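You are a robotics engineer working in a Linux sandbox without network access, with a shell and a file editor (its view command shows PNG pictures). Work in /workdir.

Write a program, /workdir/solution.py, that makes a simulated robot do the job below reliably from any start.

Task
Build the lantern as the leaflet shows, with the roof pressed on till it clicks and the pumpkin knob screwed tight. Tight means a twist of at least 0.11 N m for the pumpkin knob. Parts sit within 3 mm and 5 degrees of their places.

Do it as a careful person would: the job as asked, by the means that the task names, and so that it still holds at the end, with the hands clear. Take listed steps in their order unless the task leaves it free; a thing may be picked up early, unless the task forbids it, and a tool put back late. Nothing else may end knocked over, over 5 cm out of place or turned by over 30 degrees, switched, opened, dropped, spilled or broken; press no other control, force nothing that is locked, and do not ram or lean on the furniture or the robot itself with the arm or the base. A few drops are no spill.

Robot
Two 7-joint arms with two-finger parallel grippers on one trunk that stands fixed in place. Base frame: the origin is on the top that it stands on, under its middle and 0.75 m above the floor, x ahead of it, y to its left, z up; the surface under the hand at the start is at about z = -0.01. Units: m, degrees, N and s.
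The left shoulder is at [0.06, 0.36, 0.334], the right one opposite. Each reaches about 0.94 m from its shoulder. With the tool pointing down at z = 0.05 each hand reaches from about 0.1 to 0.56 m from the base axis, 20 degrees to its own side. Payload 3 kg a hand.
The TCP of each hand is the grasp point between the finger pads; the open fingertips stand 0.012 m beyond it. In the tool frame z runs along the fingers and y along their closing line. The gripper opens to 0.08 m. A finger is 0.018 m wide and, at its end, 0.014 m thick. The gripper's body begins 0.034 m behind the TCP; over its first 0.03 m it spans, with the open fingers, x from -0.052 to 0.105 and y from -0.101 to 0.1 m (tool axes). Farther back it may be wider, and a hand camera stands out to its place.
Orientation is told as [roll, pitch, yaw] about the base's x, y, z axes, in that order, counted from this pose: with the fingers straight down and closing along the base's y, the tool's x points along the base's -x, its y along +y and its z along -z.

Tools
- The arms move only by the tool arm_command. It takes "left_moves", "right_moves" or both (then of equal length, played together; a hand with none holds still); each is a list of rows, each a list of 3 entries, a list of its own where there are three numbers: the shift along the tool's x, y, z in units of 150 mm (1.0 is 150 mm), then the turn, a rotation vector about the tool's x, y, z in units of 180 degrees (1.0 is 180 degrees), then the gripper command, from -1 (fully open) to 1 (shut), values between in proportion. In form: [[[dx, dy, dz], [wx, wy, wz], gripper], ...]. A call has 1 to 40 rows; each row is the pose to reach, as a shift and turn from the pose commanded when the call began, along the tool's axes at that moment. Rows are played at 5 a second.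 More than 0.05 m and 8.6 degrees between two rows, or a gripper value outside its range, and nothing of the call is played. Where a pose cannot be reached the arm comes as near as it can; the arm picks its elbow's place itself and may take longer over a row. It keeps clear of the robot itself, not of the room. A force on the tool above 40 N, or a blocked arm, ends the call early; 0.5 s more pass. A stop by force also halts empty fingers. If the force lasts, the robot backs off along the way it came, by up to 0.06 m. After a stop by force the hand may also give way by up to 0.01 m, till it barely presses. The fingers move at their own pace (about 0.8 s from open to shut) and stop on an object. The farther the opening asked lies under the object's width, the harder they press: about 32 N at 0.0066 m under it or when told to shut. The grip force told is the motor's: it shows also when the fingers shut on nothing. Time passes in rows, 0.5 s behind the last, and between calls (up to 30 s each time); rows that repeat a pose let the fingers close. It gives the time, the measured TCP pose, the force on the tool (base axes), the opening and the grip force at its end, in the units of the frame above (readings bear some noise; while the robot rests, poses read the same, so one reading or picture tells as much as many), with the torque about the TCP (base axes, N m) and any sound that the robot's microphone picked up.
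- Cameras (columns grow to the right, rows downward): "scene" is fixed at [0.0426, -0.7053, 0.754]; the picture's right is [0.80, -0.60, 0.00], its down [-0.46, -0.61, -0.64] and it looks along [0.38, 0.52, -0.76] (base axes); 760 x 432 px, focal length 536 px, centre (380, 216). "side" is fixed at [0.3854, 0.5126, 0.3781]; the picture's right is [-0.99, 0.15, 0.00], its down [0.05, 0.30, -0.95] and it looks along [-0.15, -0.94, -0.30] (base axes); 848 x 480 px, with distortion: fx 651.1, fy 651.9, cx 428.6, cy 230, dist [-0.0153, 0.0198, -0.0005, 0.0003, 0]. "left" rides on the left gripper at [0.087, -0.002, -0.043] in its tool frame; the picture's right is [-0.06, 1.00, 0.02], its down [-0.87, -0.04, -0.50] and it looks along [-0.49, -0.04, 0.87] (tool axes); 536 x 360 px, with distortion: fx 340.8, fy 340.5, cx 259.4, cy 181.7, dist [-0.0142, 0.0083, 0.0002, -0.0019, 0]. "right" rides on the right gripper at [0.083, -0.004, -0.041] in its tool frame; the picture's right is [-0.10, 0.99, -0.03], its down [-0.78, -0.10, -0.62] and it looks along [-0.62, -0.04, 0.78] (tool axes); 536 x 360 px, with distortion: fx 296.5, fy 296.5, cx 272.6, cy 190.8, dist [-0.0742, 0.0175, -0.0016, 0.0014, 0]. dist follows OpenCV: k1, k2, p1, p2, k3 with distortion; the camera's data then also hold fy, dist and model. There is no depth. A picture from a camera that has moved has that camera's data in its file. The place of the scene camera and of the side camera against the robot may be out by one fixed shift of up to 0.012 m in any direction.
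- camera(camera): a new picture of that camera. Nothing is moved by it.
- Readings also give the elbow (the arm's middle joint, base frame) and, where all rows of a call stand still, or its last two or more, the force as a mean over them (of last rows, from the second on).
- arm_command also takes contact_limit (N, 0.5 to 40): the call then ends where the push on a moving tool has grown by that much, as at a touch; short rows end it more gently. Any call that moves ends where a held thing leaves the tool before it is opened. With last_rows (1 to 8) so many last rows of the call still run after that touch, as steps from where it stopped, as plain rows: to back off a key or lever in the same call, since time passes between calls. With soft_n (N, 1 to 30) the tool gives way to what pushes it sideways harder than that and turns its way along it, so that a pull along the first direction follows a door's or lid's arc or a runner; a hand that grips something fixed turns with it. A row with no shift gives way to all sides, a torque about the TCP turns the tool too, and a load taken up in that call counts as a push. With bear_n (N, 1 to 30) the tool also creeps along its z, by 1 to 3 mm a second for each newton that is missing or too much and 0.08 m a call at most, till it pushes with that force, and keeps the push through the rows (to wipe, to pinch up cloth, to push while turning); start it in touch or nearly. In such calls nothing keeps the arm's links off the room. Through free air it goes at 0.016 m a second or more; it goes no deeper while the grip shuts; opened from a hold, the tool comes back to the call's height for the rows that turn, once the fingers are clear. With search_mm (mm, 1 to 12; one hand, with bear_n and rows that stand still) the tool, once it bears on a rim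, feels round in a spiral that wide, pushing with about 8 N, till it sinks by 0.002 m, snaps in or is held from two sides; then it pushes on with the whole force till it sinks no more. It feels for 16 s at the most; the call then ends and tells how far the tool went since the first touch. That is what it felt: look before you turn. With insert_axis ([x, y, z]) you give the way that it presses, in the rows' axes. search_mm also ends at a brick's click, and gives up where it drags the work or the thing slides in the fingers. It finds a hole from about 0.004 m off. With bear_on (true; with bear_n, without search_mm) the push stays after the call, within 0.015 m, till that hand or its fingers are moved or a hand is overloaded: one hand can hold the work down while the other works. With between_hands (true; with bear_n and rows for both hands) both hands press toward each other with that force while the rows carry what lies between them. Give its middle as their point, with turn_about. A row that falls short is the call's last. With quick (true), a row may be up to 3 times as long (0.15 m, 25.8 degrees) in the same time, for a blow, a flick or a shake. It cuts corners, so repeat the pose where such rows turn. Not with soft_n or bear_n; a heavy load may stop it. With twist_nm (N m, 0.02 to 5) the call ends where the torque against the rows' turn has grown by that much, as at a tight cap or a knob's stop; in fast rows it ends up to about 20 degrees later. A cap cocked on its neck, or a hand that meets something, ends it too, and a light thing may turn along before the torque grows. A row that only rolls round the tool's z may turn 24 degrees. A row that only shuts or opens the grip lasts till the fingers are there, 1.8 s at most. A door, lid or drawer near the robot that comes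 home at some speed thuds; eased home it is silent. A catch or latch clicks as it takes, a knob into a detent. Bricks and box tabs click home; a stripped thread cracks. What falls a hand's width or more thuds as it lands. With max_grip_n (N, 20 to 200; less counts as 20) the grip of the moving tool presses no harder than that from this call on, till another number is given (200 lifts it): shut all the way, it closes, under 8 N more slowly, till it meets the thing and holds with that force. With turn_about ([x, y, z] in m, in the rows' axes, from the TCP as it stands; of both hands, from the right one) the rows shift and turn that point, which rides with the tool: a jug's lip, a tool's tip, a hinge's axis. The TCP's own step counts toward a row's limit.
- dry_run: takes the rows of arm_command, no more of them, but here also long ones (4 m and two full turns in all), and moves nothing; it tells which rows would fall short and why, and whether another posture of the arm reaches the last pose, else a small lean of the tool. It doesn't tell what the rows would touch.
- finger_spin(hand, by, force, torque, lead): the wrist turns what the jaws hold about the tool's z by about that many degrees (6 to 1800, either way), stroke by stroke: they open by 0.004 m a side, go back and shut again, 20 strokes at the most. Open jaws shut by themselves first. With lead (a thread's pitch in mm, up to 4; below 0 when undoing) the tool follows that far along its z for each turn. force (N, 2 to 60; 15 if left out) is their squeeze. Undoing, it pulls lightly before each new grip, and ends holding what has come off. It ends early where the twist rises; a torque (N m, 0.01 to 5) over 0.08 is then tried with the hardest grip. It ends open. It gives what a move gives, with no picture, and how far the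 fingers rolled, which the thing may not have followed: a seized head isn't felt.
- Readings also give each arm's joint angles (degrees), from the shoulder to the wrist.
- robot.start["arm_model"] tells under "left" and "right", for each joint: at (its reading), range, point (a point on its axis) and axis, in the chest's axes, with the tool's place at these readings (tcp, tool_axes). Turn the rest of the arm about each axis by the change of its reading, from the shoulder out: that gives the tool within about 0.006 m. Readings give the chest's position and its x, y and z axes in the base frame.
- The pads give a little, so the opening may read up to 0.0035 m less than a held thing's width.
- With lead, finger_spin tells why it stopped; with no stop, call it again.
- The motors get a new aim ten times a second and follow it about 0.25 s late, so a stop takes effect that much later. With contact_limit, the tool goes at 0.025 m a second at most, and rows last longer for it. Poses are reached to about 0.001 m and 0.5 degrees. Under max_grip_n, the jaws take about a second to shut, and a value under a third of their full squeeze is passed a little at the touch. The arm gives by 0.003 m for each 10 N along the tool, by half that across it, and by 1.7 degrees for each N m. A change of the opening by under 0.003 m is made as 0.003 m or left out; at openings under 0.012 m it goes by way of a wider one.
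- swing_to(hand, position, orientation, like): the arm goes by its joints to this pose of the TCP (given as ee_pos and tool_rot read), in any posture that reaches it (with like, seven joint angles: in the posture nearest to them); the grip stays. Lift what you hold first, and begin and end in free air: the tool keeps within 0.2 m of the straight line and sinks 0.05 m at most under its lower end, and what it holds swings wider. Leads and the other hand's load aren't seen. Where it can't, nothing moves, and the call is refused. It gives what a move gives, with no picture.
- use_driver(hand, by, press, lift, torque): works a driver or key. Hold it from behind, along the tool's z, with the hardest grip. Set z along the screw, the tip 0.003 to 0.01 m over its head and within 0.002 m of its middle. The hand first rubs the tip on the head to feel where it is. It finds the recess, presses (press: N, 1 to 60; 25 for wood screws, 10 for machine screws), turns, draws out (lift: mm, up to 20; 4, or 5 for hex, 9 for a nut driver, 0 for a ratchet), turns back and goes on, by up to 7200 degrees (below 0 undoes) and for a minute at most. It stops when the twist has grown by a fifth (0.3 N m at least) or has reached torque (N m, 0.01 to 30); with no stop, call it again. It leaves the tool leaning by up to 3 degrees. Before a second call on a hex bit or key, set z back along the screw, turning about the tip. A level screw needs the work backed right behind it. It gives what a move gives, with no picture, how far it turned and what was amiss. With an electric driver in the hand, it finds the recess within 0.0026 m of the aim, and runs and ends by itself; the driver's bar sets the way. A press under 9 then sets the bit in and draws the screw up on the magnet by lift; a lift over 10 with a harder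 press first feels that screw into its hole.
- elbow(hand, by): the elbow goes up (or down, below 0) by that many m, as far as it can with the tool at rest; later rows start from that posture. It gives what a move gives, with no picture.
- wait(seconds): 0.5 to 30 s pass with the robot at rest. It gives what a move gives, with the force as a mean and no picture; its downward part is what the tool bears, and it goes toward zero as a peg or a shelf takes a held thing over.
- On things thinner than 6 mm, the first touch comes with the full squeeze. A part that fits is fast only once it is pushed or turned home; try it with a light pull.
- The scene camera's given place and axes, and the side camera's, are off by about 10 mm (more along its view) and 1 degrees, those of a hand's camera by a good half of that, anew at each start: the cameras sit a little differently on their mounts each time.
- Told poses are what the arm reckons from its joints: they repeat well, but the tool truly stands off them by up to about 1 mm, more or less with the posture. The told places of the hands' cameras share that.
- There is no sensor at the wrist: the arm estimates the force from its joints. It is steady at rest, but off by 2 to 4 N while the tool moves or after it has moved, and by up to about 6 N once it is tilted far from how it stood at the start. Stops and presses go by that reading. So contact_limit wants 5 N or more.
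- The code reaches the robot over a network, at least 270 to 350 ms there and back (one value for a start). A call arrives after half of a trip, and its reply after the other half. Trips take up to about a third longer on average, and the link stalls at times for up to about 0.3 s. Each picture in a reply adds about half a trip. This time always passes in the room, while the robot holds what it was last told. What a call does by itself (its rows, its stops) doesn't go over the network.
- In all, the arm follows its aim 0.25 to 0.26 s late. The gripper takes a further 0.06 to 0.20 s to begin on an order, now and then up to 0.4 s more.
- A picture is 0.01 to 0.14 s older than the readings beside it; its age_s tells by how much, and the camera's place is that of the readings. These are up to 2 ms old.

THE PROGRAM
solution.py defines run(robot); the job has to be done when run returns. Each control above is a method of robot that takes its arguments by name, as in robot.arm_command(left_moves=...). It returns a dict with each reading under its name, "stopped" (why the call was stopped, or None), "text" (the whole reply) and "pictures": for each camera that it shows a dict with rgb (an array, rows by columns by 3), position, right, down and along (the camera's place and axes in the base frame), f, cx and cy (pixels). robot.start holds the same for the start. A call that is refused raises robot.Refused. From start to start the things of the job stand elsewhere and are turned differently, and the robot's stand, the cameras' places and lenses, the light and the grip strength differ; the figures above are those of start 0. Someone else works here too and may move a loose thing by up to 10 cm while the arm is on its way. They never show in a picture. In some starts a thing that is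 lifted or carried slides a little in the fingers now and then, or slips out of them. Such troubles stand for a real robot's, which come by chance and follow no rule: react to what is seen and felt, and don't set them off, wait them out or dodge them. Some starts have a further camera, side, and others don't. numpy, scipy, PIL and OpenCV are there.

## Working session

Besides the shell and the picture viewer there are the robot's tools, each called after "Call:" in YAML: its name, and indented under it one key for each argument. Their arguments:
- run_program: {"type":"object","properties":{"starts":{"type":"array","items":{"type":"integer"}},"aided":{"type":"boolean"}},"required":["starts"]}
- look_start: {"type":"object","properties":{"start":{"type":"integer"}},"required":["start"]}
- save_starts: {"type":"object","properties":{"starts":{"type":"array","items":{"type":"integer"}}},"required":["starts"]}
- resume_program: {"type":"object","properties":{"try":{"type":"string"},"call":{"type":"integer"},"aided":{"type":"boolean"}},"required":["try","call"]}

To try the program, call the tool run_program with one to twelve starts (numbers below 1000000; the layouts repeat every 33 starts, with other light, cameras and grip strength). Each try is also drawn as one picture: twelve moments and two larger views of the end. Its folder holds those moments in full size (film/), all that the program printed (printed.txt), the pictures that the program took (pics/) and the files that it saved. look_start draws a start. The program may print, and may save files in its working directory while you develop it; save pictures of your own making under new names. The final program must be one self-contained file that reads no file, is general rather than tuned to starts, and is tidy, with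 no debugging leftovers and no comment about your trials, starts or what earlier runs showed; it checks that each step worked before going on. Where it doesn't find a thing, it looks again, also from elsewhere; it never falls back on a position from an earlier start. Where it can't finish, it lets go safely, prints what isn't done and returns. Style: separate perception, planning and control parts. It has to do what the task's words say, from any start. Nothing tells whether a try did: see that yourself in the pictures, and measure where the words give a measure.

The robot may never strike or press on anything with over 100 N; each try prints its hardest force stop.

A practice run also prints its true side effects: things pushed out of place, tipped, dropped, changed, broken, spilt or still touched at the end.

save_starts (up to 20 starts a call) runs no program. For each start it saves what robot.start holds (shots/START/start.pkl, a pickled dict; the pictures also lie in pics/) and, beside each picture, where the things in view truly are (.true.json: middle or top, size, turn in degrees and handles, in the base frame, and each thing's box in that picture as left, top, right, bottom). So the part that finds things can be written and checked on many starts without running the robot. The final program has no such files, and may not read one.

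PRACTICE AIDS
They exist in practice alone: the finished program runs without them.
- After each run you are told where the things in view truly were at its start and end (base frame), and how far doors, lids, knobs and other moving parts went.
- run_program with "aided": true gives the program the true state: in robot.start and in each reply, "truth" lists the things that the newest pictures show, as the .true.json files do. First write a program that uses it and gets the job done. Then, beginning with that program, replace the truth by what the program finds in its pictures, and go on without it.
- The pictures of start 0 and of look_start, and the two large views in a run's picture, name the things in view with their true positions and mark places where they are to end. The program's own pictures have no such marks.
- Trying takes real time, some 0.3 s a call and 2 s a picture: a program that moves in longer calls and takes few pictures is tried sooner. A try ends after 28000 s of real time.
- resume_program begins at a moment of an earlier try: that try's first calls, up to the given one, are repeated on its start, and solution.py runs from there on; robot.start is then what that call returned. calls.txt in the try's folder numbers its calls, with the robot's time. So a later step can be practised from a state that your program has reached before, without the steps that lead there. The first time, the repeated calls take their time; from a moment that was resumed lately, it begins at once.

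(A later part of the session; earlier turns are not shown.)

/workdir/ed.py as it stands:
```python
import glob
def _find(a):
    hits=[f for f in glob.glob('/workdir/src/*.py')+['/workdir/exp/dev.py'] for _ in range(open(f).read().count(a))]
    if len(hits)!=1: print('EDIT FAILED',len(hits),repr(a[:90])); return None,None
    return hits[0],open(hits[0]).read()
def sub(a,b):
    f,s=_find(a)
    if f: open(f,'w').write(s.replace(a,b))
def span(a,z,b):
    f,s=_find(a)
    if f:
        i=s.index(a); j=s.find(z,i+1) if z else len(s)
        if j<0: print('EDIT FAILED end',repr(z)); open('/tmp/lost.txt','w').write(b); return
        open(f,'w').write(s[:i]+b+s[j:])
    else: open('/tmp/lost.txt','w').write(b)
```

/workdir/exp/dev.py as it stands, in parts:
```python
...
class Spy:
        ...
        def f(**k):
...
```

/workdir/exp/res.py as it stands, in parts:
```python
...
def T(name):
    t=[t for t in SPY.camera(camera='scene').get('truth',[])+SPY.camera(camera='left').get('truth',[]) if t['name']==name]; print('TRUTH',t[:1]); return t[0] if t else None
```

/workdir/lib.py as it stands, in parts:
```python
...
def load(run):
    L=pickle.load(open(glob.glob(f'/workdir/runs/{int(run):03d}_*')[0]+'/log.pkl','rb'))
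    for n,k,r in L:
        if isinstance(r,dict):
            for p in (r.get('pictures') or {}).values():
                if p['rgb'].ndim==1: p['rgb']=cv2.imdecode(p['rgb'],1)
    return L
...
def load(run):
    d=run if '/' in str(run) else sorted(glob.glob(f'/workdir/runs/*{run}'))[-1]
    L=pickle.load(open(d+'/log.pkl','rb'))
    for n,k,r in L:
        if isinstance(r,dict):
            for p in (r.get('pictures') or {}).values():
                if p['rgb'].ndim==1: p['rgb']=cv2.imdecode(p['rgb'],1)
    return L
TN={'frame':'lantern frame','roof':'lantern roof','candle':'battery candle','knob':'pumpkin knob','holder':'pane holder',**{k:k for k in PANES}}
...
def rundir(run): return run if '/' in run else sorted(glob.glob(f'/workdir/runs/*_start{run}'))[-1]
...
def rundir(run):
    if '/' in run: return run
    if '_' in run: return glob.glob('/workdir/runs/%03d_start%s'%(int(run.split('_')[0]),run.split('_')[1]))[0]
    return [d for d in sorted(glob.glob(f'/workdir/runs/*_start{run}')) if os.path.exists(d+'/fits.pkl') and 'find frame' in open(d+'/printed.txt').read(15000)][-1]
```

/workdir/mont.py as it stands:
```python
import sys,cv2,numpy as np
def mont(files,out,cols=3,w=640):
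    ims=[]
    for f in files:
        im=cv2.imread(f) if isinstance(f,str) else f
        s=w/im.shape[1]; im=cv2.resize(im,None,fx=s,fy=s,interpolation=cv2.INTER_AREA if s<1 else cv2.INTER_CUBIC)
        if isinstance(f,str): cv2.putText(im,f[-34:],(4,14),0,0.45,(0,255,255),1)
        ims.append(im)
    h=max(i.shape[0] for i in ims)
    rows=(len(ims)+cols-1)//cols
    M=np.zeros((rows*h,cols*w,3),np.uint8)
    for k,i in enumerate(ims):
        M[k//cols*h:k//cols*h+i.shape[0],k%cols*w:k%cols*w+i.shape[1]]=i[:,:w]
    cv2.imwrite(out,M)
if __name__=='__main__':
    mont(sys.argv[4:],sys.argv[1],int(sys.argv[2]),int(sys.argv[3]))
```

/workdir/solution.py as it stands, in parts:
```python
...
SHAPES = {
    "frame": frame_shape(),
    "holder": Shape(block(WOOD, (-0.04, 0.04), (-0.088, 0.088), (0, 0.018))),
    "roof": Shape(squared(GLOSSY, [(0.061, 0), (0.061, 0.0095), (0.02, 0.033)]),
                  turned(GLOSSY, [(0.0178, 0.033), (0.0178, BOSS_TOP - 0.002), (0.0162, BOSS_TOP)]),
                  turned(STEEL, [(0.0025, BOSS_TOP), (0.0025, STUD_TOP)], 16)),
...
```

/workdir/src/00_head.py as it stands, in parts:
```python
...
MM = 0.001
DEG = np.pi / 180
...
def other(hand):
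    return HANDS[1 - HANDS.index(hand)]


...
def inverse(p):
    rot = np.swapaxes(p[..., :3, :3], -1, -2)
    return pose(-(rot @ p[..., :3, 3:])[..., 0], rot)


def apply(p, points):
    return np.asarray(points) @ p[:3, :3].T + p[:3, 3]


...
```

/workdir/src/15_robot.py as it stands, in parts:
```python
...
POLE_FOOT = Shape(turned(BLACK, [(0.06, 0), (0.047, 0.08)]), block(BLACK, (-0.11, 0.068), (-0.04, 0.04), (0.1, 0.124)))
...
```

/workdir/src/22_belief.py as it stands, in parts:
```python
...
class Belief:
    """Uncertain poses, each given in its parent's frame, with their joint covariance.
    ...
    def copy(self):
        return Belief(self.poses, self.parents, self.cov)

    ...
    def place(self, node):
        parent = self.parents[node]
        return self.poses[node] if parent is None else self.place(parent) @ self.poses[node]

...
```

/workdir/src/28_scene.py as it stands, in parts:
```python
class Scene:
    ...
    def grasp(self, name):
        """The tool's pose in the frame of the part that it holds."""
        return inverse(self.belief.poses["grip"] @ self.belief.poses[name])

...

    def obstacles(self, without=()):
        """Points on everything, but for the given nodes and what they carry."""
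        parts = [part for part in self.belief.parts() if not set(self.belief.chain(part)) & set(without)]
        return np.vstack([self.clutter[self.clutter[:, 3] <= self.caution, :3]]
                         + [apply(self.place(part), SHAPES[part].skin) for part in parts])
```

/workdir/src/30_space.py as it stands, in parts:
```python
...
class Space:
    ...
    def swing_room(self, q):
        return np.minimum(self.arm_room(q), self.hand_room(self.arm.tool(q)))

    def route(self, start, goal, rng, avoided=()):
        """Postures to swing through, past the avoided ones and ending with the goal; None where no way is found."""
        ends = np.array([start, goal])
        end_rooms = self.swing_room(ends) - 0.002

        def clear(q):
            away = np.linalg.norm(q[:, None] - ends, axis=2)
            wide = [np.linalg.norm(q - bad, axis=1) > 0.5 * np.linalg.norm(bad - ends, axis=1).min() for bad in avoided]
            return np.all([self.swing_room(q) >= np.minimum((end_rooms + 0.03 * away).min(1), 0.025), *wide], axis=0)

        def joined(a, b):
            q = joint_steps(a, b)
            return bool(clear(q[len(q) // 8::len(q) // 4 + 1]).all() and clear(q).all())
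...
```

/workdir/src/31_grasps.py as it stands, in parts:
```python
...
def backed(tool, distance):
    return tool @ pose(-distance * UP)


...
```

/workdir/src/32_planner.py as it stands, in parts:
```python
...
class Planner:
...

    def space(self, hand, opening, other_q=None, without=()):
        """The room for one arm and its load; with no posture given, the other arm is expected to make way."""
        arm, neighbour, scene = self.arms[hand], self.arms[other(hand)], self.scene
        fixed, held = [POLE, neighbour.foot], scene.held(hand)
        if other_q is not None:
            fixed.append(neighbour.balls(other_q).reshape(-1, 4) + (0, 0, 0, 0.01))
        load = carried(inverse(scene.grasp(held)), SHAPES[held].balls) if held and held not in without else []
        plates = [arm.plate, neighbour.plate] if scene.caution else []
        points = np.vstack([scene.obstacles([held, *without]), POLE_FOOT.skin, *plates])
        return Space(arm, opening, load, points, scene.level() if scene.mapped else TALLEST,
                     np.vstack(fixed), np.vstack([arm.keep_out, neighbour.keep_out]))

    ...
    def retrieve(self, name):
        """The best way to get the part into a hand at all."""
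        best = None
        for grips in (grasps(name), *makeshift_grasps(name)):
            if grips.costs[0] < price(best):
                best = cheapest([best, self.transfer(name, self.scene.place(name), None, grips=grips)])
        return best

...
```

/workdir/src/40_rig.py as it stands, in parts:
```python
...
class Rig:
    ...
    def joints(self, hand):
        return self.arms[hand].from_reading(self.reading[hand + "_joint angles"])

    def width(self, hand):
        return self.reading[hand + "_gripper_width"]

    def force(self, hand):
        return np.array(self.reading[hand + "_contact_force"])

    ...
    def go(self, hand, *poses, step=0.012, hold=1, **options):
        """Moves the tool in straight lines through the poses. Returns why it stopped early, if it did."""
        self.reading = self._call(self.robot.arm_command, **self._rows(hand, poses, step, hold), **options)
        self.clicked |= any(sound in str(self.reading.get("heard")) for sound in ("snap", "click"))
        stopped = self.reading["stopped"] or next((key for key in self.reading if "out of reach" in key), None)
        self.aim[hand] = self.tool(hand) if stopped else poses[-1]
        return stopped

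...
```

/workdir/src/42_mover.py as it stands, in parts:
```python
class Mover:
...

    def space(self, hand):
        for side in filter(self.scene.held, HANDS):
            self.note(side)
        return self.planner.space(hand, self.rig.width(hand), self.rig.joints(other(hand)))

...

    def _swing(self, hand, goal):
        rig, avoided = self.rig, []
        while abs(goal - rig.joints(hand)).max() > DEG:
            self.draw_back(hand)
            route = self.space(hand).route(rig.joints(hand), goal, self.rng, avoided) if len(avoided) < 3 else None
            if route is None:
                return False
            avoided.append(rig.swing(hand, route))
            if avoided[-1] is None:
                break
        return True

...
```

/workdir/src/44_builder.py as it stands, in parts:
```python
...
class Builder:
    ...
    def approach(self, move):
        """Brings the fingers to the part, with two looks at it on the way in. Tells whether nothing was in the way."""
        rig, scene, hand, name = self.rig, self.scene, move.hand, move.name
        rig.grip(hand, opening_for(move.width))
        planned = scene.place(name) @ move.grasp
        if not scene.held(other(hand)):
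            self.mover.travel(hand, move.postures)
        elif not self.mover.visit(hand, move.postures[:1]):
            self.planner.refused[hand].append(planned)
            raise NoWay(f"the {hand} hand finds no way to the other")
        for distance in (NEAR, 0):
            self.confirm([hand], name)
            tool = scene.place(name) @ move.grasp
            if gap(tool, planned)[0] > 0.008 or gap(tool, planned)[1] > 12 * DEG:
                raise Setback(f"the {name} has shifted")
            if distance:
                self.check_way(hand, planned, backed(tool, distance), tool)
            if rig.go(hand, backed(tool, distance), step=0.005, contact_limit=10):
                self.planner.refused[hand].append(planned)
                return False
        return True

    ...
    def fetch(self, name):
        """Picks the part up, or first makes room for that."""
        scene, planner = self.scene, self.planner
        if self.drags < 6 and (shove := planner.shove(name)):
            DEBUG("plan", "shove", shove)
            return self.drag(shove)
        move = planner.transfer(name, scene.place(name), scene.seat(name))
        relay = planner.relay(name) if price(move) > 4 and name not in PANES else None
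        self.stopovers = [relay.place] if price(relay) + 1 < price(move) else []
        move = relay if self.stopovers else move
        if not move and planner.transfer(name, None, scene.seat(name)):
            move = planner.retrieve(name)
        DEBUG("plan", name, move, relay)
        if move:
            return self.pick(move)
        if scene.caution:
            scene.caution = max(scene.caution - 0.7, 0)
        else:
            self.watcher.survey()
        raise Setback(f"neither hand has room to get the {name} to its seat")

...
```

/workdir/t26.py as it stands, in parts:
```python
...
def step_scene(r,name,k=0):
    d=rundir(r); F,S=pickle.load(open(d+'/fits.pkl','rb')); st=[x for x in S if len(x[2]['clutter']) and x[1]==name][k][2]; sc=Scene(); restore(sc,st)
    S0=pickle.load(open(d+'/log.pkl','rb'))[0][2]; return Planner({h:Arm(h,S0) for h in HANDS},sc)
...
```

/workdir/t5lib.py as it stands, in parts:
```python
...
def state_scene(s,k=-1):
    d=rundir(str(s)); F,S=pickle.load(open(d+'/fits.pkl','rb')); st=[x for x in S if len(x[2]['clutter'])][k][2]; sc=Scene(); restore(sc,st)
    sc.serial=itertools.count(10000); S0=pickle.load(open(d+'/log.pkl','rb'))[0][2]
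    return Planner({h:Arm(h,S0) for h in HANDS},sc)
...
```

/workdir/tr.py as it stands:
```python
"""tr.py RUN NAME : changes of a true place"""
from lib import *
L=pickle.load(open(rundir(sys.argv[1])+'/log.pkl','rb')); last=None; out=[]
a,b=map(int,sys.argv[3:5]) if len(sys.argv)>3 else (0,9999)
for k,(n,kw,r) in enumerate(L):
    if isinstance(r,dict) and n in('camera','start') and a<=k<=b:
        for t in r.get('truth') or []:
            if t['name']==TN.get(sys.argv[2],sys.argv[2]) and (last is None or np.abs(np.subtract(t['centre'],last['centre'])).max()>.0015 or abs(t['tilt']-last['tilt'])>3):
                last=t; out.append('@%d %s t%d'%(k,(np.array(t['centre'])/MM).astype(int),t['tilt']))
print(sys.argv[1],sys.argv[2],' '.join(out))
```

```bash
cd /workdir && cat > /tmp/e.py <<'EOF'
from ed import *
sub('''    def route(self, start, goal, rng, avoided=()):
        """Postures to swing through, past the avoided ones and ending with the goal; None where no way is found."""
        ends = np.array([start, goal])
        end_rooms = self.swing_room(ends) - 0.002
''','''    def route(self, start, goal, rng, avoided, *also):
        """Postures to swing through, past the avoided ones and ending with the goal; None where no way is found.

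        The way is also clear in the further spaces that are given.
        """
        ends = np.array([start, goal])
        end_rooms = {space: space.swing_room(ends) - 0.002 for space in (self, *also)}
''')
sub('''            return np.all([self.swing_room(q) >= np.minimum((end_rooms + 0.03 * away).min(1), 0.025), *wide], axis=0)
''','''            return np.all(wide + [space.swing_room(q) >= np.minimum((rooms + 0.03 * away).min(1), 0.025)
                                  for space, rooms in end_rooms.items()], axis=0)
''')
sub('''    def obstacles(self, without=()):
        """Points on everything, but for the given nodes and what they carry."""''','''    def obstacles(self, without=(), wary=False):
        """Points on everything, but for the given nodes and what they carry; if wary, also on what is only guessed."""''')
sub('self.clutter[:, 3] <= self.caution, :3]','self.clutter[:, 3] <= max(self.caution, wary), :3]')
sub('def space(self, hand, opening, other_q=None, without=()):','def space(self, hand, opening, other_q=None, without=(), wary=False):')
sub('scene.obstacles([held, *without]), POLE_FOOT','scene.obstacles([held, *without], wary), POLE_FOOT')
sub('''    def space(self, hand):
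''','''    def space(self, hand, wary=False):
''')
sub('self.rig.width(hand), self.rig.joints(other(hand)))','self.rig.width(hand), self.rig.joints(other(hand)), wary=wary)')
sub('''    def _swing(self, hand, goal):
''','''    def _route(self, hand, goal, avoided):
        """A way for the arm. Even where it works with less caution, it swings clear of doubtful places if it can."""
        space, task = self.space(hand), (self.rig.joints(hand), goal, self.rng, avoided)
        return self.scene.caution < 1 and space.route(*task, self.space(hand, True)) or space.route(*task)

    def _swing(self, hand, goal):
''')
sub('route = self.space(hand).route(rig.joints(hand), goal, self.rng, avoided) if','route = self._route(hand, goal, avoided) if')
sub('''            if rig.go(hand, backed(tool, distance), step=0.005, contact_limit=10):
                self.planner.refused''','''            elbow = rig.elbow(hand)
            touched = rig.go(hand, backed(tool, distance), step=0.005, contact_limit=10)
            if touched or scene.caution < 1 and np.linalg.norm(rig.elbow(hand) - elbow) > 0.12:
                self.planner.refused''')
sub('''    def force(self, hand):
''','''    def elbow(self, hand):
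        return np.array(self.reading[hand + "_elbow"])

    def force(self, hand):
''')
sub('self.drags < 6','self.drags < 10')
EOF
PYTHONPATH=. python3 /tmp/e.py; ./mk exp/dev.py; cat > t34.py <<'EOF'
from t26 import *
r,name=sys.argv[1].split(':'); pl=step_scene(r,name); sc=pl.scene
for c in (1,.3,0):
    sc.caution=c; m=pl.retrieve(name); print(r,c,m and (round(m.cost,1),(m.grasp[:3,3]/MM).round(1),m.grasp[2,:3].round(2),(m.postures[-1]/DEG).round()))
EOF
N=20 ./par t34.py 41_86:knob 41_53:knob 41_6:knob 41_70:knob 41_86:roof
```

```text
41_86 1 None
41_86 0.3 (np.float64(4.6), array([-0.3, -6.6, 21.3]), array([ 0.74,  0.14, -0.66]), array([ -80.,   18.,   -6., -168.,   14.,  137.,  -15.]))
41_86 0 (np.float64(4.1), array([-0. , -6.6, 16.5]), array([ 0.74,  0.  , -0.67]), array([ -80.,   19.,   -4., -168.,    9.,  139.,   -3.]))
41_53 1 None
41_53 0.3 (np.float64(4.7), array([-0.3, -6.6, 21.3]), array([ 0.74,  0.14, -0.66]), array([ -80.,   17.,   -7., -168.,   14.,  136.,  -15.]))
41_53 0 (np.float64(4.1), array([-0. , -6.6, 16.5]), array([ 0.74,  0.  , -0.67]), array([ -79.,   18.,   -4., -168.,    9.,  138.,   -3.]))
41_6 1 (np.float64(3.7), array([-0.7, -2.5, 16.5]), array([ 0.74,  0.  , -0.67]), array([ -92.,   20.,   -1., -168.,   13.,  139.,   -3.]))
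41_6 0.3 (np.float64(3.7), array([-0. , -2.6, 16.5]), array([ 0.74,  0.  , -0.67]), array([ -90.,   20.,    1., -168.,    1.,  139.,    0.]))
41_6 0 (np.float64(3.7), array([-0. , -2.6, 16.5]), array([ 0.74,  0.  , -0.67]), array([ -90.,   20.,    1., -168.,    1.,  139.,    0.]))
41_70 1 (np.float64(4.7), array([ 5.1, -3. , 17.6]), array([ 0.79,  0.  , -0.62]), array([ -52.,   21.,    4., -166.,  -21.,  134.,    5.]))
41_70 0.3 (np.float64(4.4), array([ 1.7, -2.2, 21.1]), array([ 0.78,  0.14, -0.61]), array([ -62.,   20.,    5., -166.,   -8.,  133.,   -7.]))
41_70 0 (np.float64(4.2), array([ 4.8, -8.3, 18. ]), array([ 0.74,  0.  , -0.67]), array([ -60.,   19.,    0., -168.,    0.,  138.,    0.]))
41_86 1 (np.float64(1.1), array([ 0. ,  0. , 49.2]), array([ 0.34,  0.  , -0.94]), array([ -28.,    6.,    3., -167.,  -23.,  154.,   -7.]))
41_86 0.3 (np.float64(1.1), array([ 0. ,  0. , 49.2]), array([ 0.34,  0.  , -0.94]), array([ -32.,    6.,    5., -167.,   21.,  154.,    8.]))
41_86 0 (np.float64(1.1), array([ 0. ,  0. , 49.2]), array([ 0.34,  0.  , -0.94]), array([ -30.,    6.,    3., -167.,   10.,  153.,    4.]))
```

```bash
cd /workdir && ./seg 41_53 340 372 'camera|wait|update|STEP|swing' | cut -c1-230; grep -A1 -h "#351 " runs/041_start53/printed.txt | cut -c150-700;  ./seg 41_49 143 150 'camera|wait|update|STEP|swing' | cut -c1-230; grep -h "#148 " runs/041_start49/printed.txt | cut -c150-700
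```

```text
#345 dry_run left {}
misfit orange pane [[-2.79 0.14 -27.92] [-2.62 0.99 -28.08] [-2.69 0.57 -28.0] [-2.72 0.57 -28.0]]
#351 go L [0.3072 -0.308 0.1689] [-0.2 10.4 -10.4] q [64 42 4 79 7 64 54] F [0.2 -1.9 0.1] 0.1 g 0.0017 35.7 {'stopped': "stopped in row 10 (left hand): the force on the tool changed by as much as was asked; the commanded pose now
#352 go L [0.3071 -0.308 0.1843] [-0.2 10.4 -10.4] q [64 41 4 79 7 66 54] F [-0.4 -0.7 -0.5] -0.01 g 0.0017 36.5
Setback: the orange pane met something on the way to its seat
#354 go L [0.3072 -0.3077 0.1947] [-0.3 10.3 -10.4] q [64 40 4 79 7 66 55] F [-0.5 -1.3 -0.8] -0.09 g 0.0017 35.2
#356 dry_run left {}
misfit orange pane [[4.92 -0.32 -32.94] [5.37 -0.6 -23.61] [5.14 -0.46 -28.28] [5.15 -0.46 -28.28]]
#361 go L [0.3048 -0.3082 0.1674] [-0.2 4.4 -10.7] q [67 40 3 84 3 58 57] F [1.6 -0.3 -0.3] 0.03 g 0.0017 35.9 {'stopped': "stopped in row 9 (left hand): the force on the tool changed by as much as was asked; the commanded pose no
#362 go L [0.3048 -0.3083 0.1833] [-0.2 4.4 -10.6] q [67 39 3 83 2 60 57] F [1.5 -0.4 -0.5] 0.1 g 0.0017 36.1
Setback: the orange pane met something on the way to its seat
#364 dry_run left {}
misfit orange pane [[4.11 -0.1 -33.26] [4.85 -0.0 -22.09] [4.48 -0.05 -27.68] [4.47 -0.05 -27.67]]
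#369 go L [0.302 -0.3071 0.1699] [0.1 -2.1 -10.4] q [70 38 0 88 -2 53 61] F [0.4 -0.2 -0.4] 0.09 g 0.002 36.4 {'stopped': "stopped in row 9 (left hand): the force on the tool changed by as much as was asked; the commanded pose now
#370 go L [0.3024 -0.307 0.1854] [0.2 -2.8 -10.4] q [71 36 0 88 -3 54 62] F [0.7 -0.1 0.3] -0.12 g 0.002 36.1
Setback: the orange pane met something on the way to its seat
PLAN handover [('left' 'orange' 2.2 3 [-10.0 0.0 61.0] [-0.1 -0.0 -1.0] [37 90 -72 -145 23 199 -97]) ('right' 'orange' 2.2 3 [32.0 0.0 12.0] [-0.0 0.0 1.0] [5 2 -6 -157 91 86 17])]
#371 go L [0.3023 -0.3069 0.2056] [0.2 -2.8 -10.4] q [71 35 0 87 -3 56 62] F [0.1 0.8 -0.2] 0.08 g 0.002 36.1
 "stopped in row 10 (left hand): the force on the tool changed by as much as was asked; the commanded pose now lies on the row's line, as far along as the tool got", 'stopped in row 10 (left hand)': "the force on the tool changed by as much as was asked; the commanded pose now lies on the row's line, as far along as the tool got"}

misfit candle [[0.43 -0.5 -4.17] [0.43 -0.5 -4.6] [0.43 -0.5 -4.08] [0.43 -0.5 -4.69]]
#144 go L [0.2548 -0.2253 0.067] [-0.1 -27.4 159.3] q [ 51 45 18 94 7 63 -139] F [0.2 0.0 6.4] -0.24 g 0.0364 36.1
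misfit candle [[0.28 0.44 -3.07] [0.28 0.44 -3.1] [0.28 0.44 -3.13] [0.28 0.44 -3.04]]
#148 go L [0.2565 -0.2255 0.0669] [0.5 -27.4 159.1] q [ 50 45 19 94 7 62 -139] F [-0.1 -1.1 1.3] -0.27 g 0.0364 35.8 {'stopped': "stopped in row 8 (left hand): the force on the tool changed by as much as was asked; the commanded p
#149 go L [0.2566 -0.2257 0.0823] [0.5 -27.5 159.1] q [ 50 44 19 94 7 63 -139] F [0.8 -0.5 -1.0] -0.27 g 0.0364 36.2
Setback: the candle met something on the way to its seat
4 35.8 {'stopped': "stopped in row 8 (left hand): the force on the tool changed by as much as was asked; the commanded pose now lies on the row's line, as far along as the tool got", 'stopped in row 8 (left hand)': "the force on the tool changed by as much as was asked; the commanded pose now lies on the row's line, as far along as the tool got"}
```

```bash
cd /workdir && ./seg 41_53 307 362 'camera|wait|STEP|swing|arm_command|dry' | cut -c1-200; python3 tr.py 41_53 orange 307 372; python3 - <<'EOF'
from lib import *
L=load(rundir('41_53')); ims=[]
for n in range(340,370):
    if L[n][0]=='camera':
        im=list(L[n][2]['pictures'].values())[0]['rgb'][...,::-1].copy(); cv2.putText(im,f'{n} {L[n][1]["camera"]}',(3,22),0,.7,(0,255,255),2); ims.append(im)
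mont(ims,'v/a.png',3,480)
EOF
```

```text
update frame=213/305~88+81/115~28 roof=46/48~2+19/23~4 knob=13/16~0+0/0~0 candle=45/60~6+24/31~6 yellow=19/56~37+9/12~1 purple=44/46~2+3/5~1 *green=42/51~9+36/37~1
seated green pane [[0.02 0.04 -0.69] [-0.13 0.07 -0.69] [-0.06 0.05 -0.69] [-0.06 0.05 -0.7]]
PLAN shove [('left' 'orange' 3.3 3 [-28.0 0.0 65.0] [0.3 -0.0 -0.9] [-70 20 -9 -134 16 135 11])]
update frame=30/59~29 holder=150/155~2 *orange=52/72~20
update frame=12/18~6 holder=149/154~1 *orange=70/96~24
update frame=24/54~30 holder=161/167~2 *orange=63/81~8
PLAN orange pane [('left' 'orange' 1.7 3 [-15.0 0.0 65.0] [0.2 -0.0 -1.0] [-78 18 4 -140 7 149 23]) None]
update frame=52/98~42 holder=131/164~29 *orange=66/78~6
update frame=21/41~20 holder=158/163~1 *orange=100/111~5
update *frame=148/205~38+74/117~42 holder=30/30~0+8/10~1 roof=113/113~0+54/54~0 candle=33/42~8+21/44~7 yellow=23/52~29+3/8~0 purple=25/25~0+2/6~0 green=32/48~3+15/21~6 *orange=36/87~16+30/76~11
update *frame=148/204~37+76/118~41 holder=30/30~0+8/10~1 roof=113/113~0+54/54~0 candle=34/42~7+21/44~7 yellow=23/52~29+3/8~0 purple=25/25~0+2/6~0 green=32/49~4+15/21~6 *orange=36/89~17+29/76~11
misfit orange pane [[-2.79 0.14 -27.92] [-2.62 0.99 -28.08] [-2.69 0.57 -28.0] [-2.72 0.57 -28.0]]
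Setback: the orange pane met something on the way to its seat
update *frame=149/208~39+82/120~37 holder=29/30~0+6/12~6 roof=112/112~0+54/54~0 candle=32/42~9+20/44~6 yellow=23/54~31+3/8~0 purple=24/24~0+4/7~0 green=36/47~2+16/20~4 *orange=35/86~25+31/75~9
update *frame=150/208~38+81/119~38 holder=29/30~0+6/12~6 roof=113/113~0+54/54~0 candle=32/42~9+20/44~6 yellow=23/54~31+3/8~0 purple=24/24~0+4/7~0 green=36/47~2+16/20~4 *orange=32/87~27+32/75~9
misfit orange pane [[4.92 -0.32 -32.94] [5.37 -0.6 -23.61] [5.14 -0.46 -28.28] [5.15 -0.46 -28.28]]
Setback: the orange pane met something on the way to its seat
41_53 orange 
```

View /workdir/v/a.png

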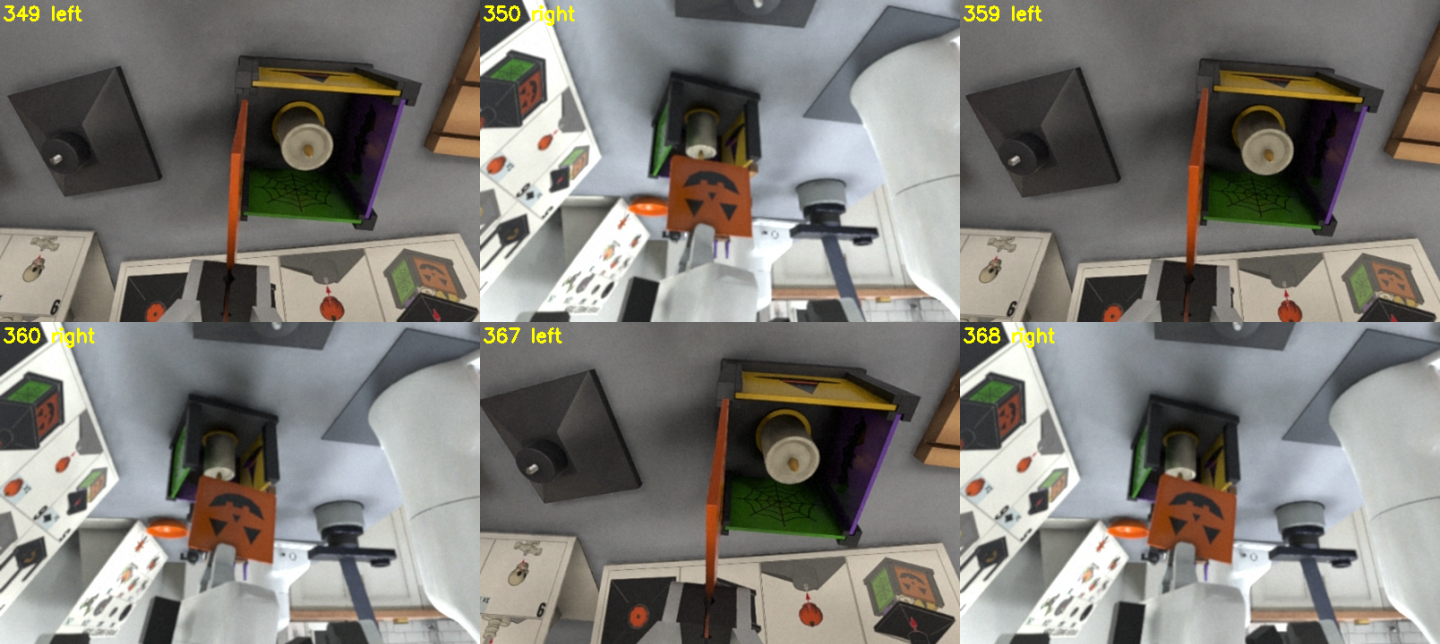

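```bash
cd /workdir && cat > t35.py <<'EOF'
"""in-hand estimate against the truth"""
from t5lib import *
import glob
for d in sorted(sum((glob.glob('runs/%03d_*'%int(a)) for a in sys.argv[1:]),[])):
    L=pickle.load(open(d+'/log.pkl','rb')); F,S=pickle.load(open(d+'/fits.pkl','rb')); out=[]; last={}; F=list({f[0]:f for f in F}.values()); prev=None
    for n,poses,parents,vs in F:
        held=[k for k,v in parents.items() if v=='grip']
        if not held: prev=None; continue
        name=held[0]; T=[t for k in range(n-len(vs)+1,n+1) if isinstance(L[k][2],dict) for t in L[k][2].get('truth') or [] if t['name']==TN[name]]
        if not T: continue
        b=Belief(poses,parents,np.zeros((6*len(poses),)*2)); e=(np.array(T[0]['centre'])-apply(b.place(name),SHAPES[name].middle))/MM
        loc=apply(inverse(b.place(parents['grip'])),T[0]['centre'])-apply(poses[name],SHAPES[name].middle); loc/=MM
        if np.linalg.norm(e)>3 or np.linalg.norm(loc-(0 if prev is None else prev))>3: out.append('%s@%d v%d slid%s err%.0f t%.0f'%(name[:3],n,len(vs),loc.round().astype(int).tolist(),np.linalg.norm(e),T[0]['tilt']))
        prev=loc
    if out: print(d[5:],' | '.join(out)[:700].replace(', ',','))
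EOF
python3 t35.py 41 37 36; cat src/22_belief.py | sed -n 60,135p
```

```text
036_start0 roo@376 v1 slid[1,0,3] err1 t1
036_start12 gre@260 v1 slid[-1,0,-1] err1 t89 | gre@283 v2 slid[2,0,-1] err0 t0
036_start14 can@104 v2 slid[1,0,2] err4 t0 | can@108 v2 slid[1,0,2] err4 t0
036_start20 kno@631 v1 slid[0,0,-1] err5 t103 | kno@650 v1 slid[1,0,0] err4 t103 | kno@669 v1 slid[1,0,0] err3 t103 | kno@690 v1 slid[1,0,0] err4 t104 | kno@709 v1 slid[1,0,0] err4 t104 | kno@720 v1 slid[1,0,-1] err4 t104 | kno@727 v1 slid[1,0,0] err3 t104 | kno@749 v2 slid[-1,1,2] err4 t179 | kno@753 v2 slid[0,0,3] err5 t179 | kno@757 v2 slid[0,0,3] err5 t179 | kno@761 v2 slid[0,0,3] err5 t179 | kno@765 v2 slid[-1,0,3] err5 t179 | kno@769 v2 slid[0,0,3] err5 t179 | kno@773 v2 slid[0,0,3] err5 t179 | kno@777 v2 slid[0,0,2] err5 t176 | kno@781 v2 slid[0,0,2] err5 t176 | kno@785 v2 slid[-1,0,2] err5 t176 | kno@789 v2 slid[0,0,2] err5 t177 | kno@793 v2 slid[0,0,3] err5
036_start6 roo@457 v2 slid[0,0,4] err1 t0 | kno@573 v1 slid[-1,0,1] err6 t96 | kno@580 v1 slid[-1,0,1] err4 t96 | kno@584 v1 slid[-1,0,1] err5 t96 | kno@597 v2 slid[-1,0,5] err8 t180 | kno@605 v2 slid[0,0,5] err7 t180 | kno@609 v2 slid[0,0,5] err6 t180 | kno@613 v2 slid[-1,0,5] err6 t180 | kno@617 v2 slid[-1,0,5] err6 t180 | kno@621 v2 slid[-1,0,5] err4 t178 | kno@630 v2 slid[0,0,5] err6 t177 | kno@634 v2 slid[-1,0,5] err7 t177 | kno@638 v2 slid[-1,0,5] err6 t177 | kno@642 v2 slid[-1,0,5] err6 t177 | kno@646 v2 slid[0,0,4] err5 t177 | kno@650 v2 slid[0,0,4] err6 t175 | kno@664 v2 slid[0,0,4] err5 t175 | kno@676 v2 slid[-1,0,4] err5 t175 | kno@688 v2 slid[-1,0,4] er
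037_start19 roo@359 v2 slid[1,0,5] err0 t2
037_start20 kno@566 v1 slid[0,0,2] err3 t2
037_start21 kno@416 v2 slid[0,0,4] err1 t0
037_start28 can@108 v2 slid[0,1,2] err4 t0 | pur@217 v2 slid[1,-1,5] err2 t1 | gre@255 v2 slid[-1,0,18] err2 t0 | gre@259 v2 slid[-2,0,20] err3 t2 | roo@383 v2 slid[1,-1,5] err1 t0
037_start37 roo@354 v2 slid[-2,-1,4] err1 t0 | roo@374 v2 slid[-4,-1,8] err5 t0 | kno@417 v1 slid[-2,0,1] err3 t2
037_start39 kno@486 v1 slid[0,0,4] err2 t0
037_start49 yel@145 v2 slid[0,0,5] err0 t0 | gre@256 v1 slid[1,0,4] err3 t1 | gre@265 v1 slid[2,0,4] err3 t2 | gre@268 v1 slid[1,0,5] err4 t2 | gre@271 v1 slid[2,0,4] err3 t2 | gre@274 v1 slid[1,-1,4] err3 t2 | gre@280 v1 slid[2,0,5] err3 t2 | roo@446 v2 slid[-2,0,3] err2 t0
037_start53 roo@356 v1 slid[-3,0,9] err0 t1
037_start6 yel@282 v2 slid[4,0,3] err1 t0 | gre@394 v2 slid[2,0,2] err1 t0 | kno@726 v2 slid[-1,0,2] err6 t139 | kno@730 v2 slid[-1,0,2] err7 t139 | kno@734 v2 slid[0,-1,3] err7 t140 | kno@738 v2 slid[-1,0,2] err7 t140 | kno@742 v2 slid[0,0,2] err7 t140 | kno@746 v2 slid[-1,-1,3] err7 t140 | kno@750 v2 slid[-1,0,2] err7 t140 | kno@754 v2 slid[0,0,3] err7 t140 | kno@758 v2 slid[-1,0,2] err7 t140 | kno@762 v2 slid[0,0,2] err7 t140 | kno@766 v2 slid[0,-1,2] err7 t140 | kno@770 v2 slid[-1,0,2] err7 t140 | kno@774 v2 slid[0,0,2] err7 t140 | kno@778 v2 slid[-1,-1,2] err7 t140 | kno@782 v2 slid[0,0,2] err7 t141 | kno@786 v2 slid[0,0,2] err7 t141 | kno@790 v2 slid[-1,0,2] 
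041_start115 can@103 v2 slid[1,0,0] err10 t0
041_start43 yel@212 v2 slid[-1,1,3] err1 t0
041_start49 can@95 v2 slid[2,0,3] err1 t3 | can@123 v2 slid[3,0,4] err13 t1 | can@139 v2 slid[4,0,5] err8 t0 | can@143 v2 slid[4,0,5] err12 t0 | can@147 v2 slid[3,0,6] err12 t1 | can@178 v2 slid[3,0,5] err13 t1 | yel@205 v2 slid[-1,0,12] err1 t0 | gre@301 v1 slid[1,0,2] err3 t0 | gre@307 v1 slid[1,0,2] err3 t1 | gre@310 v1 slid[0,0,2] err3 t2 | gre@313 v1 slid[1,0,2] err3 t2 | gre@316 v1 slid[0,0,2] err4 t2 | roo@555 v2 slid[-1,0,3] err1 t1
041_start53 can@115 v2 slid[-1,0,-1] err4 t0 | ora@350 v2 slid[-6,0,19] err22 t0 | ora@360 v2 slid[-2,1,18] err23 t7 | ora@368 v2 slid[2,0,16] err24 t8 | ora@377 v1 slid[3,0,16] err12 t89 | ora@382 v1 slid[4,0,17] err8 t89 | ora@386 v1 slid[4,0,17] err7 t89 | ora@398 v1 slid[-1,0,-7] err5 t94 | ora@420 v2 slid[2,0,2] err0 t1 | roo@493 v1 slid[-1,-1,3] err1 t0
041_start6 yel@167 v2 slid[3,0,2] err1 t0 | roo@393 v2 slid[0,1,7] err1 t1
041_start76 pur@261 v2 slid[0,0,11] err1 t0
041_start86 can@115 v2 slid[-1,0,1] err4 t0
        return self.poses[view.stance] @ view.bracket @ self.poses[view.hand]


def visible_outline(belief, view, name, spacing=4):
    """A part's colour borders as the view should show them, in the part's frame."""
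    shape, place, camera = SHAPES[name], belief.place(name), belief.camera(view)
    eye = apply(inverse(place), camera[:3, 3])
    pixel = np.linalg.norm(eye - shape.middle) / view.lens[0, 0]
    others = [(SHAPES[part], inverse(there) @ place) for part, there in belief.places().items() if part != name]
    points, outward, colours = shape.outline(eye, spacing * pixel, 1.5 * pixel, others)
    shown = view.project(camera, apply(place, points))[1]
    return points[shown], outward[shown], colours[shown]


def in_view(belief, view, name):
    shape = SHAPES[name]
    corners = np.array(list(itertools.product(*zip(shape.low, shape.middle, shape.high))))
    return view.project(belief.camera(view), apply(belief.place(name), corners))[1].mean()


def edge_terms(belief, view, name, outline, reach):
    """What the view shows at each border point, and the slope of its misfit in pixels along the state."""
    place, camera = belief.place(name), belief.camera(view)
    points, outward = apply(place, outline[0]), outline[1] @ place[:3, :3].T
    seen, normal = apply(inverse(camera), points), (outward @ camera[:3, :3])[:, :2]
    borders = view.borders(view.project(camera, points)[0], unit(normal), outline[2], reach)
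    slopes = np.zeros((len(points), len(belief.cov)))
    movers = [(node, belief.place(node), 1) for node in belief.chain(name)]
    for node, frame, sign in movers + [(view.stance, belief.poses[view.stance], -1), (view.hand, camera, -1)]:
        along = outward @ frame[:3, :3]
        slopes[:, belief.rows(node)] += sign * np.hstack([along, np.cross(apply(inverse(frame), points), along)])
    return *borders, slopes * (view.lens[0, 0] / seen[:, 2] / np.linalg.norm(normal, axis=1))[:, None]


def fit(prior, views, names, reaches=(8, 5, 3, 2, 2)):
    """Moves the belief until the parts' outlines lie on the edges in the views.

    Returns the new belief and, for each part, an array with a row for each view: the numbers of
    border points that were confirmed, that were looked for, and that showed the colour but no edge.
    """
    belief, size = prior.copy(), len(prior.cov)
    step = np.zeros(size)
    for count, reach in enumerate(reaches):
        if count in (0, len(reaches) - 2):
            outlines = {(k, name): visible_outline(belief, view, name)
                        for k, view in enumerate(views) for name in names if in_view(belief, view, name)}
        stiffness, pull = np.zeros((size, size)), np.zeros(size)
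        tally = {name: np.zeros((len(views), 3)) for name in names}
        for (k, name), outline in outlines.items():
            if len(outline[0]):
                misfit, confidence, filled, slopes = edge_terms(belief, views[k], name, outline, reach)
                met = (confidence > 0.15) & (abs(misfit) < 1.3)
                tally[name][k] = met.sum(), len(met), (filled & ~met).sum()
                weight = confidence / (1 + (4 * misfit / reach) ** 2)
                if belief.parents[name] == "table":
                    weight[outline[0][:, 2] < MM] *= 0.2  # the contact shadow blurs a part's foot
                weight /= 0.5 + weight.sum() / 80  # errors along one outline are not independent
                stiffness += slopes.T @ (slopes * weight[:, None])
                pull += slopes.T @ (weight * misfit)
        belief.cov = np.linalg.solve(np.eye(size) + prior.cov @ stiffness, prior.cov)
        step = belief.cov @ (pull + stiffness @ step)
        belief.poses = {node: local @ nudge(move)
                        for (node, local), move in zip(prior.poses.items(), step.reshape(-1, 6))}
    belief.cov = (belief.cov + belief.cov.T) / 2
    return belief, tally


def support(counts, excuse=0.0):
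    """The share of an outline that was confirmed; a handful of points counts for little.

    Shadow, gloss or a backdrop of the same colour can hide an edge: that much of such points is excused.
    """
    confirmed, sought, edgeless = np.reshape(counts, (-1, 3)).sum(0)
    return confirmed / (sought - excuse * edgeless + 5)
```

```bash
cd /workdir && cat ov.py; ./seg 41_49 90 180 'camera|wait|STEP|swing|arm_command|dry' | sed 's/ \(holder\|roof\|knob\|yellow\|purple\|green\|orange\)=[^ ]*//g' | cut -c1-150; ./seg 41_115 97 109 'camera|wait|STEP|swing|dry' | sed 's/ \(holder\|roof\|knob\|yellow\|purple\|green\|orange\)=[^ ]*//g' | cut -c1-170
```

```text
"""ov.py RUN n1 n2 ... : overlays of the last fit at call n (or raw picture)"""
from lib import *
os.system("rm -f v/a.png")
run=sys.argv[1]; d=rundir(run); L=load(d); F,S=pickle.load(open(d+'/fits.pkl','rb')); ims=[]
rig=Rig(Fake(L[0][2]))
for n in map(int,sys.argv[2:]):
    f=[f for f in F if f[0]>=n]; 
    if not f or f[0][0]>n+3:
        while L[n][0]!='camera': n+=1
        im=cv2.resize(list(L[n][2]['pictures'].values())[0]['rgb'][...,::-1],None,fx=2,fy=2); cv2.putText(im,str(n),(3,22),0,.8,(0,255,255),2); ims.append(im); continue
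    n=f[0][0]; f=[x for x in f if x[0]==n][-1]; b=Belief(f[1],f[2],np.zeros((6*len(f[1]),)*2))
    for j,(h,st) in enumerate(f[3]):
        k=n-len(f[3])+1+j; rig.reading=[r for c,_,r in L[:k] if isinstance(r,dict) and 'left_ee_pos' in r][-1]
        v=View(L[k][2]['pictures'][h],h,st,rig.arms[h].bracket,rig.balls(),b.places()); im=draw(b,v); cv2.putText(im,f'{k} {h}',(3,22),0,.8,(0,255,255),2); ims.append(im)
mont(ims,'v/a.png',2 if len(ims)<7 else 3,900 if len(ims)<7 else 620)
update *frame=278/319~28+183/221~37 *candle=88/97~9+26/52~21
misfit candle [[-1.57 -0.07 -94.69] [-1.57 -0.06 -94.04] [-1.56 -0.07 -95.01] [-1.58 -0.06 -93.71]]
update *frame=175/324~149+123/165~35 *candle=0/0~0+29/39~5
misfit candle [[-0.03 0.25 -4.63] [-0.03 0.25 -4.36] [-0.03 0.25 -4.58] [-0.03 0.25 -4.41]]
update *frame=169/318~149+120/161~33 *candle=0/0~0+30/39~5
misfit candle [[0.28 0.33 -0.44] [0.28 0.33 -0.37] [0.28 0.33 -0.36] [0.28 0.33 -0.44]]
update *frame=187/318~131+121/161~31 *candle=0/0~0+31/39~5
misfit candle [[-0.26 -0.47 -0.19] [-0.26 -0.47 -0.31] [-0.26 -0.47 -0.34] [-0.26 -0.47 -0.16]]
update *frame=174/319~145+119/160~34 *candle=0/0~0+30/38~5
misfit candle [[0.55 -0.33 -0.35] [0.55 -0.33 -0.4] [0.55 -0.33 -0.26] [0.55 -0.33 -0.5]]
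update *frame=173/321~148+119/161~34 *candle=0/0~0+25/38~9
misfit candle [[-0.2 0.4 -0.09] [-0.2 0.4 -0.08] [-0.2 0.4 -0.14] [-0.2 0.4 -0.03]]
update *frame=172/320~147+122/162~32 *candle=0/0~0+31/38~4
misfit candle [[-0.16 -0.23 -0.64] [-0.16 -0.23 -0.7] [-0.16 -0.23 -0.71] [-0.16 -0.23 -0.63]]
update *frame=163/308~141+110/158~31 *candle=0/0~0+18/29~2
update *frame=181/308~122+111/160~32 *candle=0/0~0+22/31~6
depth candle [[-0.31 -0.16 -6.34] [-0.31 -0.16 -6.2] [-0.31 -0.17 -6.48] [-0.31 -0.16 -6.06]]
update *frame=172/324~152+125/165~34 *candle=0/0~0+29/39~7
misfit candle [[-0.84 0.12 -0.39] [-0.84 0.12 -0.07] [-0.83 0.12 -0.59] [-0.84 0.12 0.14]]
update *frame=209/325~116+123/166~36 *candle=0/0~0+28/39~8
misfit candle [[0.37 0.31 -3.76] [0.37 0.31 -3.62] [0.37 0.31 -3.63] [0.37 0.31 -3.75]]
update *frame=158/316~158+122/163~33 *candle=0/0~0+29/36~4
misfit candle [[0.31 -0.59 -0.26] [0.31 -0.59 -0.44] [0.31 -0.59 -0.29] [0.31 -0.59 -0.4]]
update *frame=177/321~143+121/163~33 *candle=0/0~0+20/36~12
update *frame=178/321~141+122/164~34 *candle=0/0~0+23/34~8
misfit candle [[-0.12 0.18 -3.41] [-0.12 0.18 -3.44] [-0.12 0.18 -3.45] [-0.12 0.18 -3.4]]
update *frame=186/312~121+114/159~33 *candle=0/0~0+18/35~14
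update *frame=194/310~111+114/160~33 *candle=0/0~0+22/32~6
misfit candle [[0.43 -0.5 -4.17] [0.43 -0.5 -4.6] [0.43 -0.5 -4.08] [0.43 -0.5 -4.69]]
update *frame=167/309~137+113/159~33 *candle=0/0~0+21/32~8
misfit candle [[0.28 0.44 -3.07] [0.28 0.44 -3.1] [0.28 0.44 -3.13] [0.28 0.44 -3.04]]
Setback: the candle met something on the way to its seat
update *frame=293/343~25+179/220~40 *candle=41/85~44+20/48~17
update *frame=293/331~24+179/220~40 *candle=66/110~41+25/47~17
misfit candle [[2.21 -1.03 -85.58] [2.2 -0.97 -87.63] [2.29 -1.08 -84.92] [2.12 -0.92 -88.29]]
update *frame=174/324~150+133/171~32 *candle=0/0~0+24/45~11
update *frame=183/324~139+131/170~33 *candle=0/0~0+30/46~8
misfit candle [[-0.71 -0.17 -4.73] [-0.72 -0.14 -3.35] [-0.68 -0.19 -5.17] [-0.76 -0.12 -2.92]]
update *frame=171/322~151+125/165~33 *candle=0/0~0+30/39~4
misfit candle [[0.51 0.27 -0.28] [0.51 0.27 -0.04] [0.51 0.27 -0.24] [0.51 0.27 -0.08]]
update *frame=174/322~148+122/165~36 *candle=0/0~0+28/39~7
misfit candle [[-0.2 0.09 -0.26] [-0.2 0.09 -0.37] [-0.2 0.09 -0.38] [-0.2 0.09 -0.25]]
update *frame=195/315~119+113/161~35 *candle=0/0~0+19/31~2
update *frame=196/314~117+115/163~34 *candle=0/0~0+21/32~7
depth candle [[-0.1 0.02 3.98] [-0.1 0.02 3.9] [-0.1 0.02 3.85] [-0.1 0.02 4.02]]
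update *frame=177/320~132+112/147~32 *candle=0/0~0+34/38~2
misfit candle [[0.0 -0.12 -0.11] [0.0 -0.12 -0.04] [0.0 -0.12 -0.05] [0.0 -0.12 -0.1]]
#100 go L [0.2536 -0.2242 0.0645] [0.0 -25.0 159.3] q [ 52 44 18 96 6 59 -138] F [-0.5 1.8 1.3] 0.01 g 0.0367 36.7
update *frame=164/308~120+98/135~33 *candle=0/0~0+21/34~2
update *frame=164/308~121+100/136~32 *candle=0/0~0+23/32~5
depth candle [[-0.08 0.07 4.5] [-0.08 0.07 4.56] [-0.08 0.07 4.59] [-0.08 0.07 4.48]]
#104 go L [0.2537 -0.224 0.0635] [0.0 -25.0 159.3] q [ 52 44 18 96 6 59 -138] F [-0.6 1.5 1.0] 0.04 g 0.0367 37.2
#105 go L [0.2537 -0.224 0.0635] [0.0 -25.0 159.3] q [ 52 44 18 96 6 59 -138] F [-0.6 1.5 1.5] 0.04 g 0.0507 0.1
#106 go L [0.2719 -0.231 0.1196] [0.0 -25.0 159.3] q [ 50 40 19 93 6 66 -138] F [-0.7 1.7 2.2] 0.0 g 0.0507 0.1
update frame=240/369~125+148/178~30 *candle=58/66~8+38/49~0
seated candle [[0.02 -0.06 -0.59] [0.02 -0.06 -0.75] [0.02 -0.06 -0.77] [0.02 -0.06 -0.58]]
PLAN yellow pane [('left' 'yellow' 2.3 3 [0.0 0.0 71.0] [0.0 0.0 -1.0] [-63 10 0 -155 0 165 34]) None]
```

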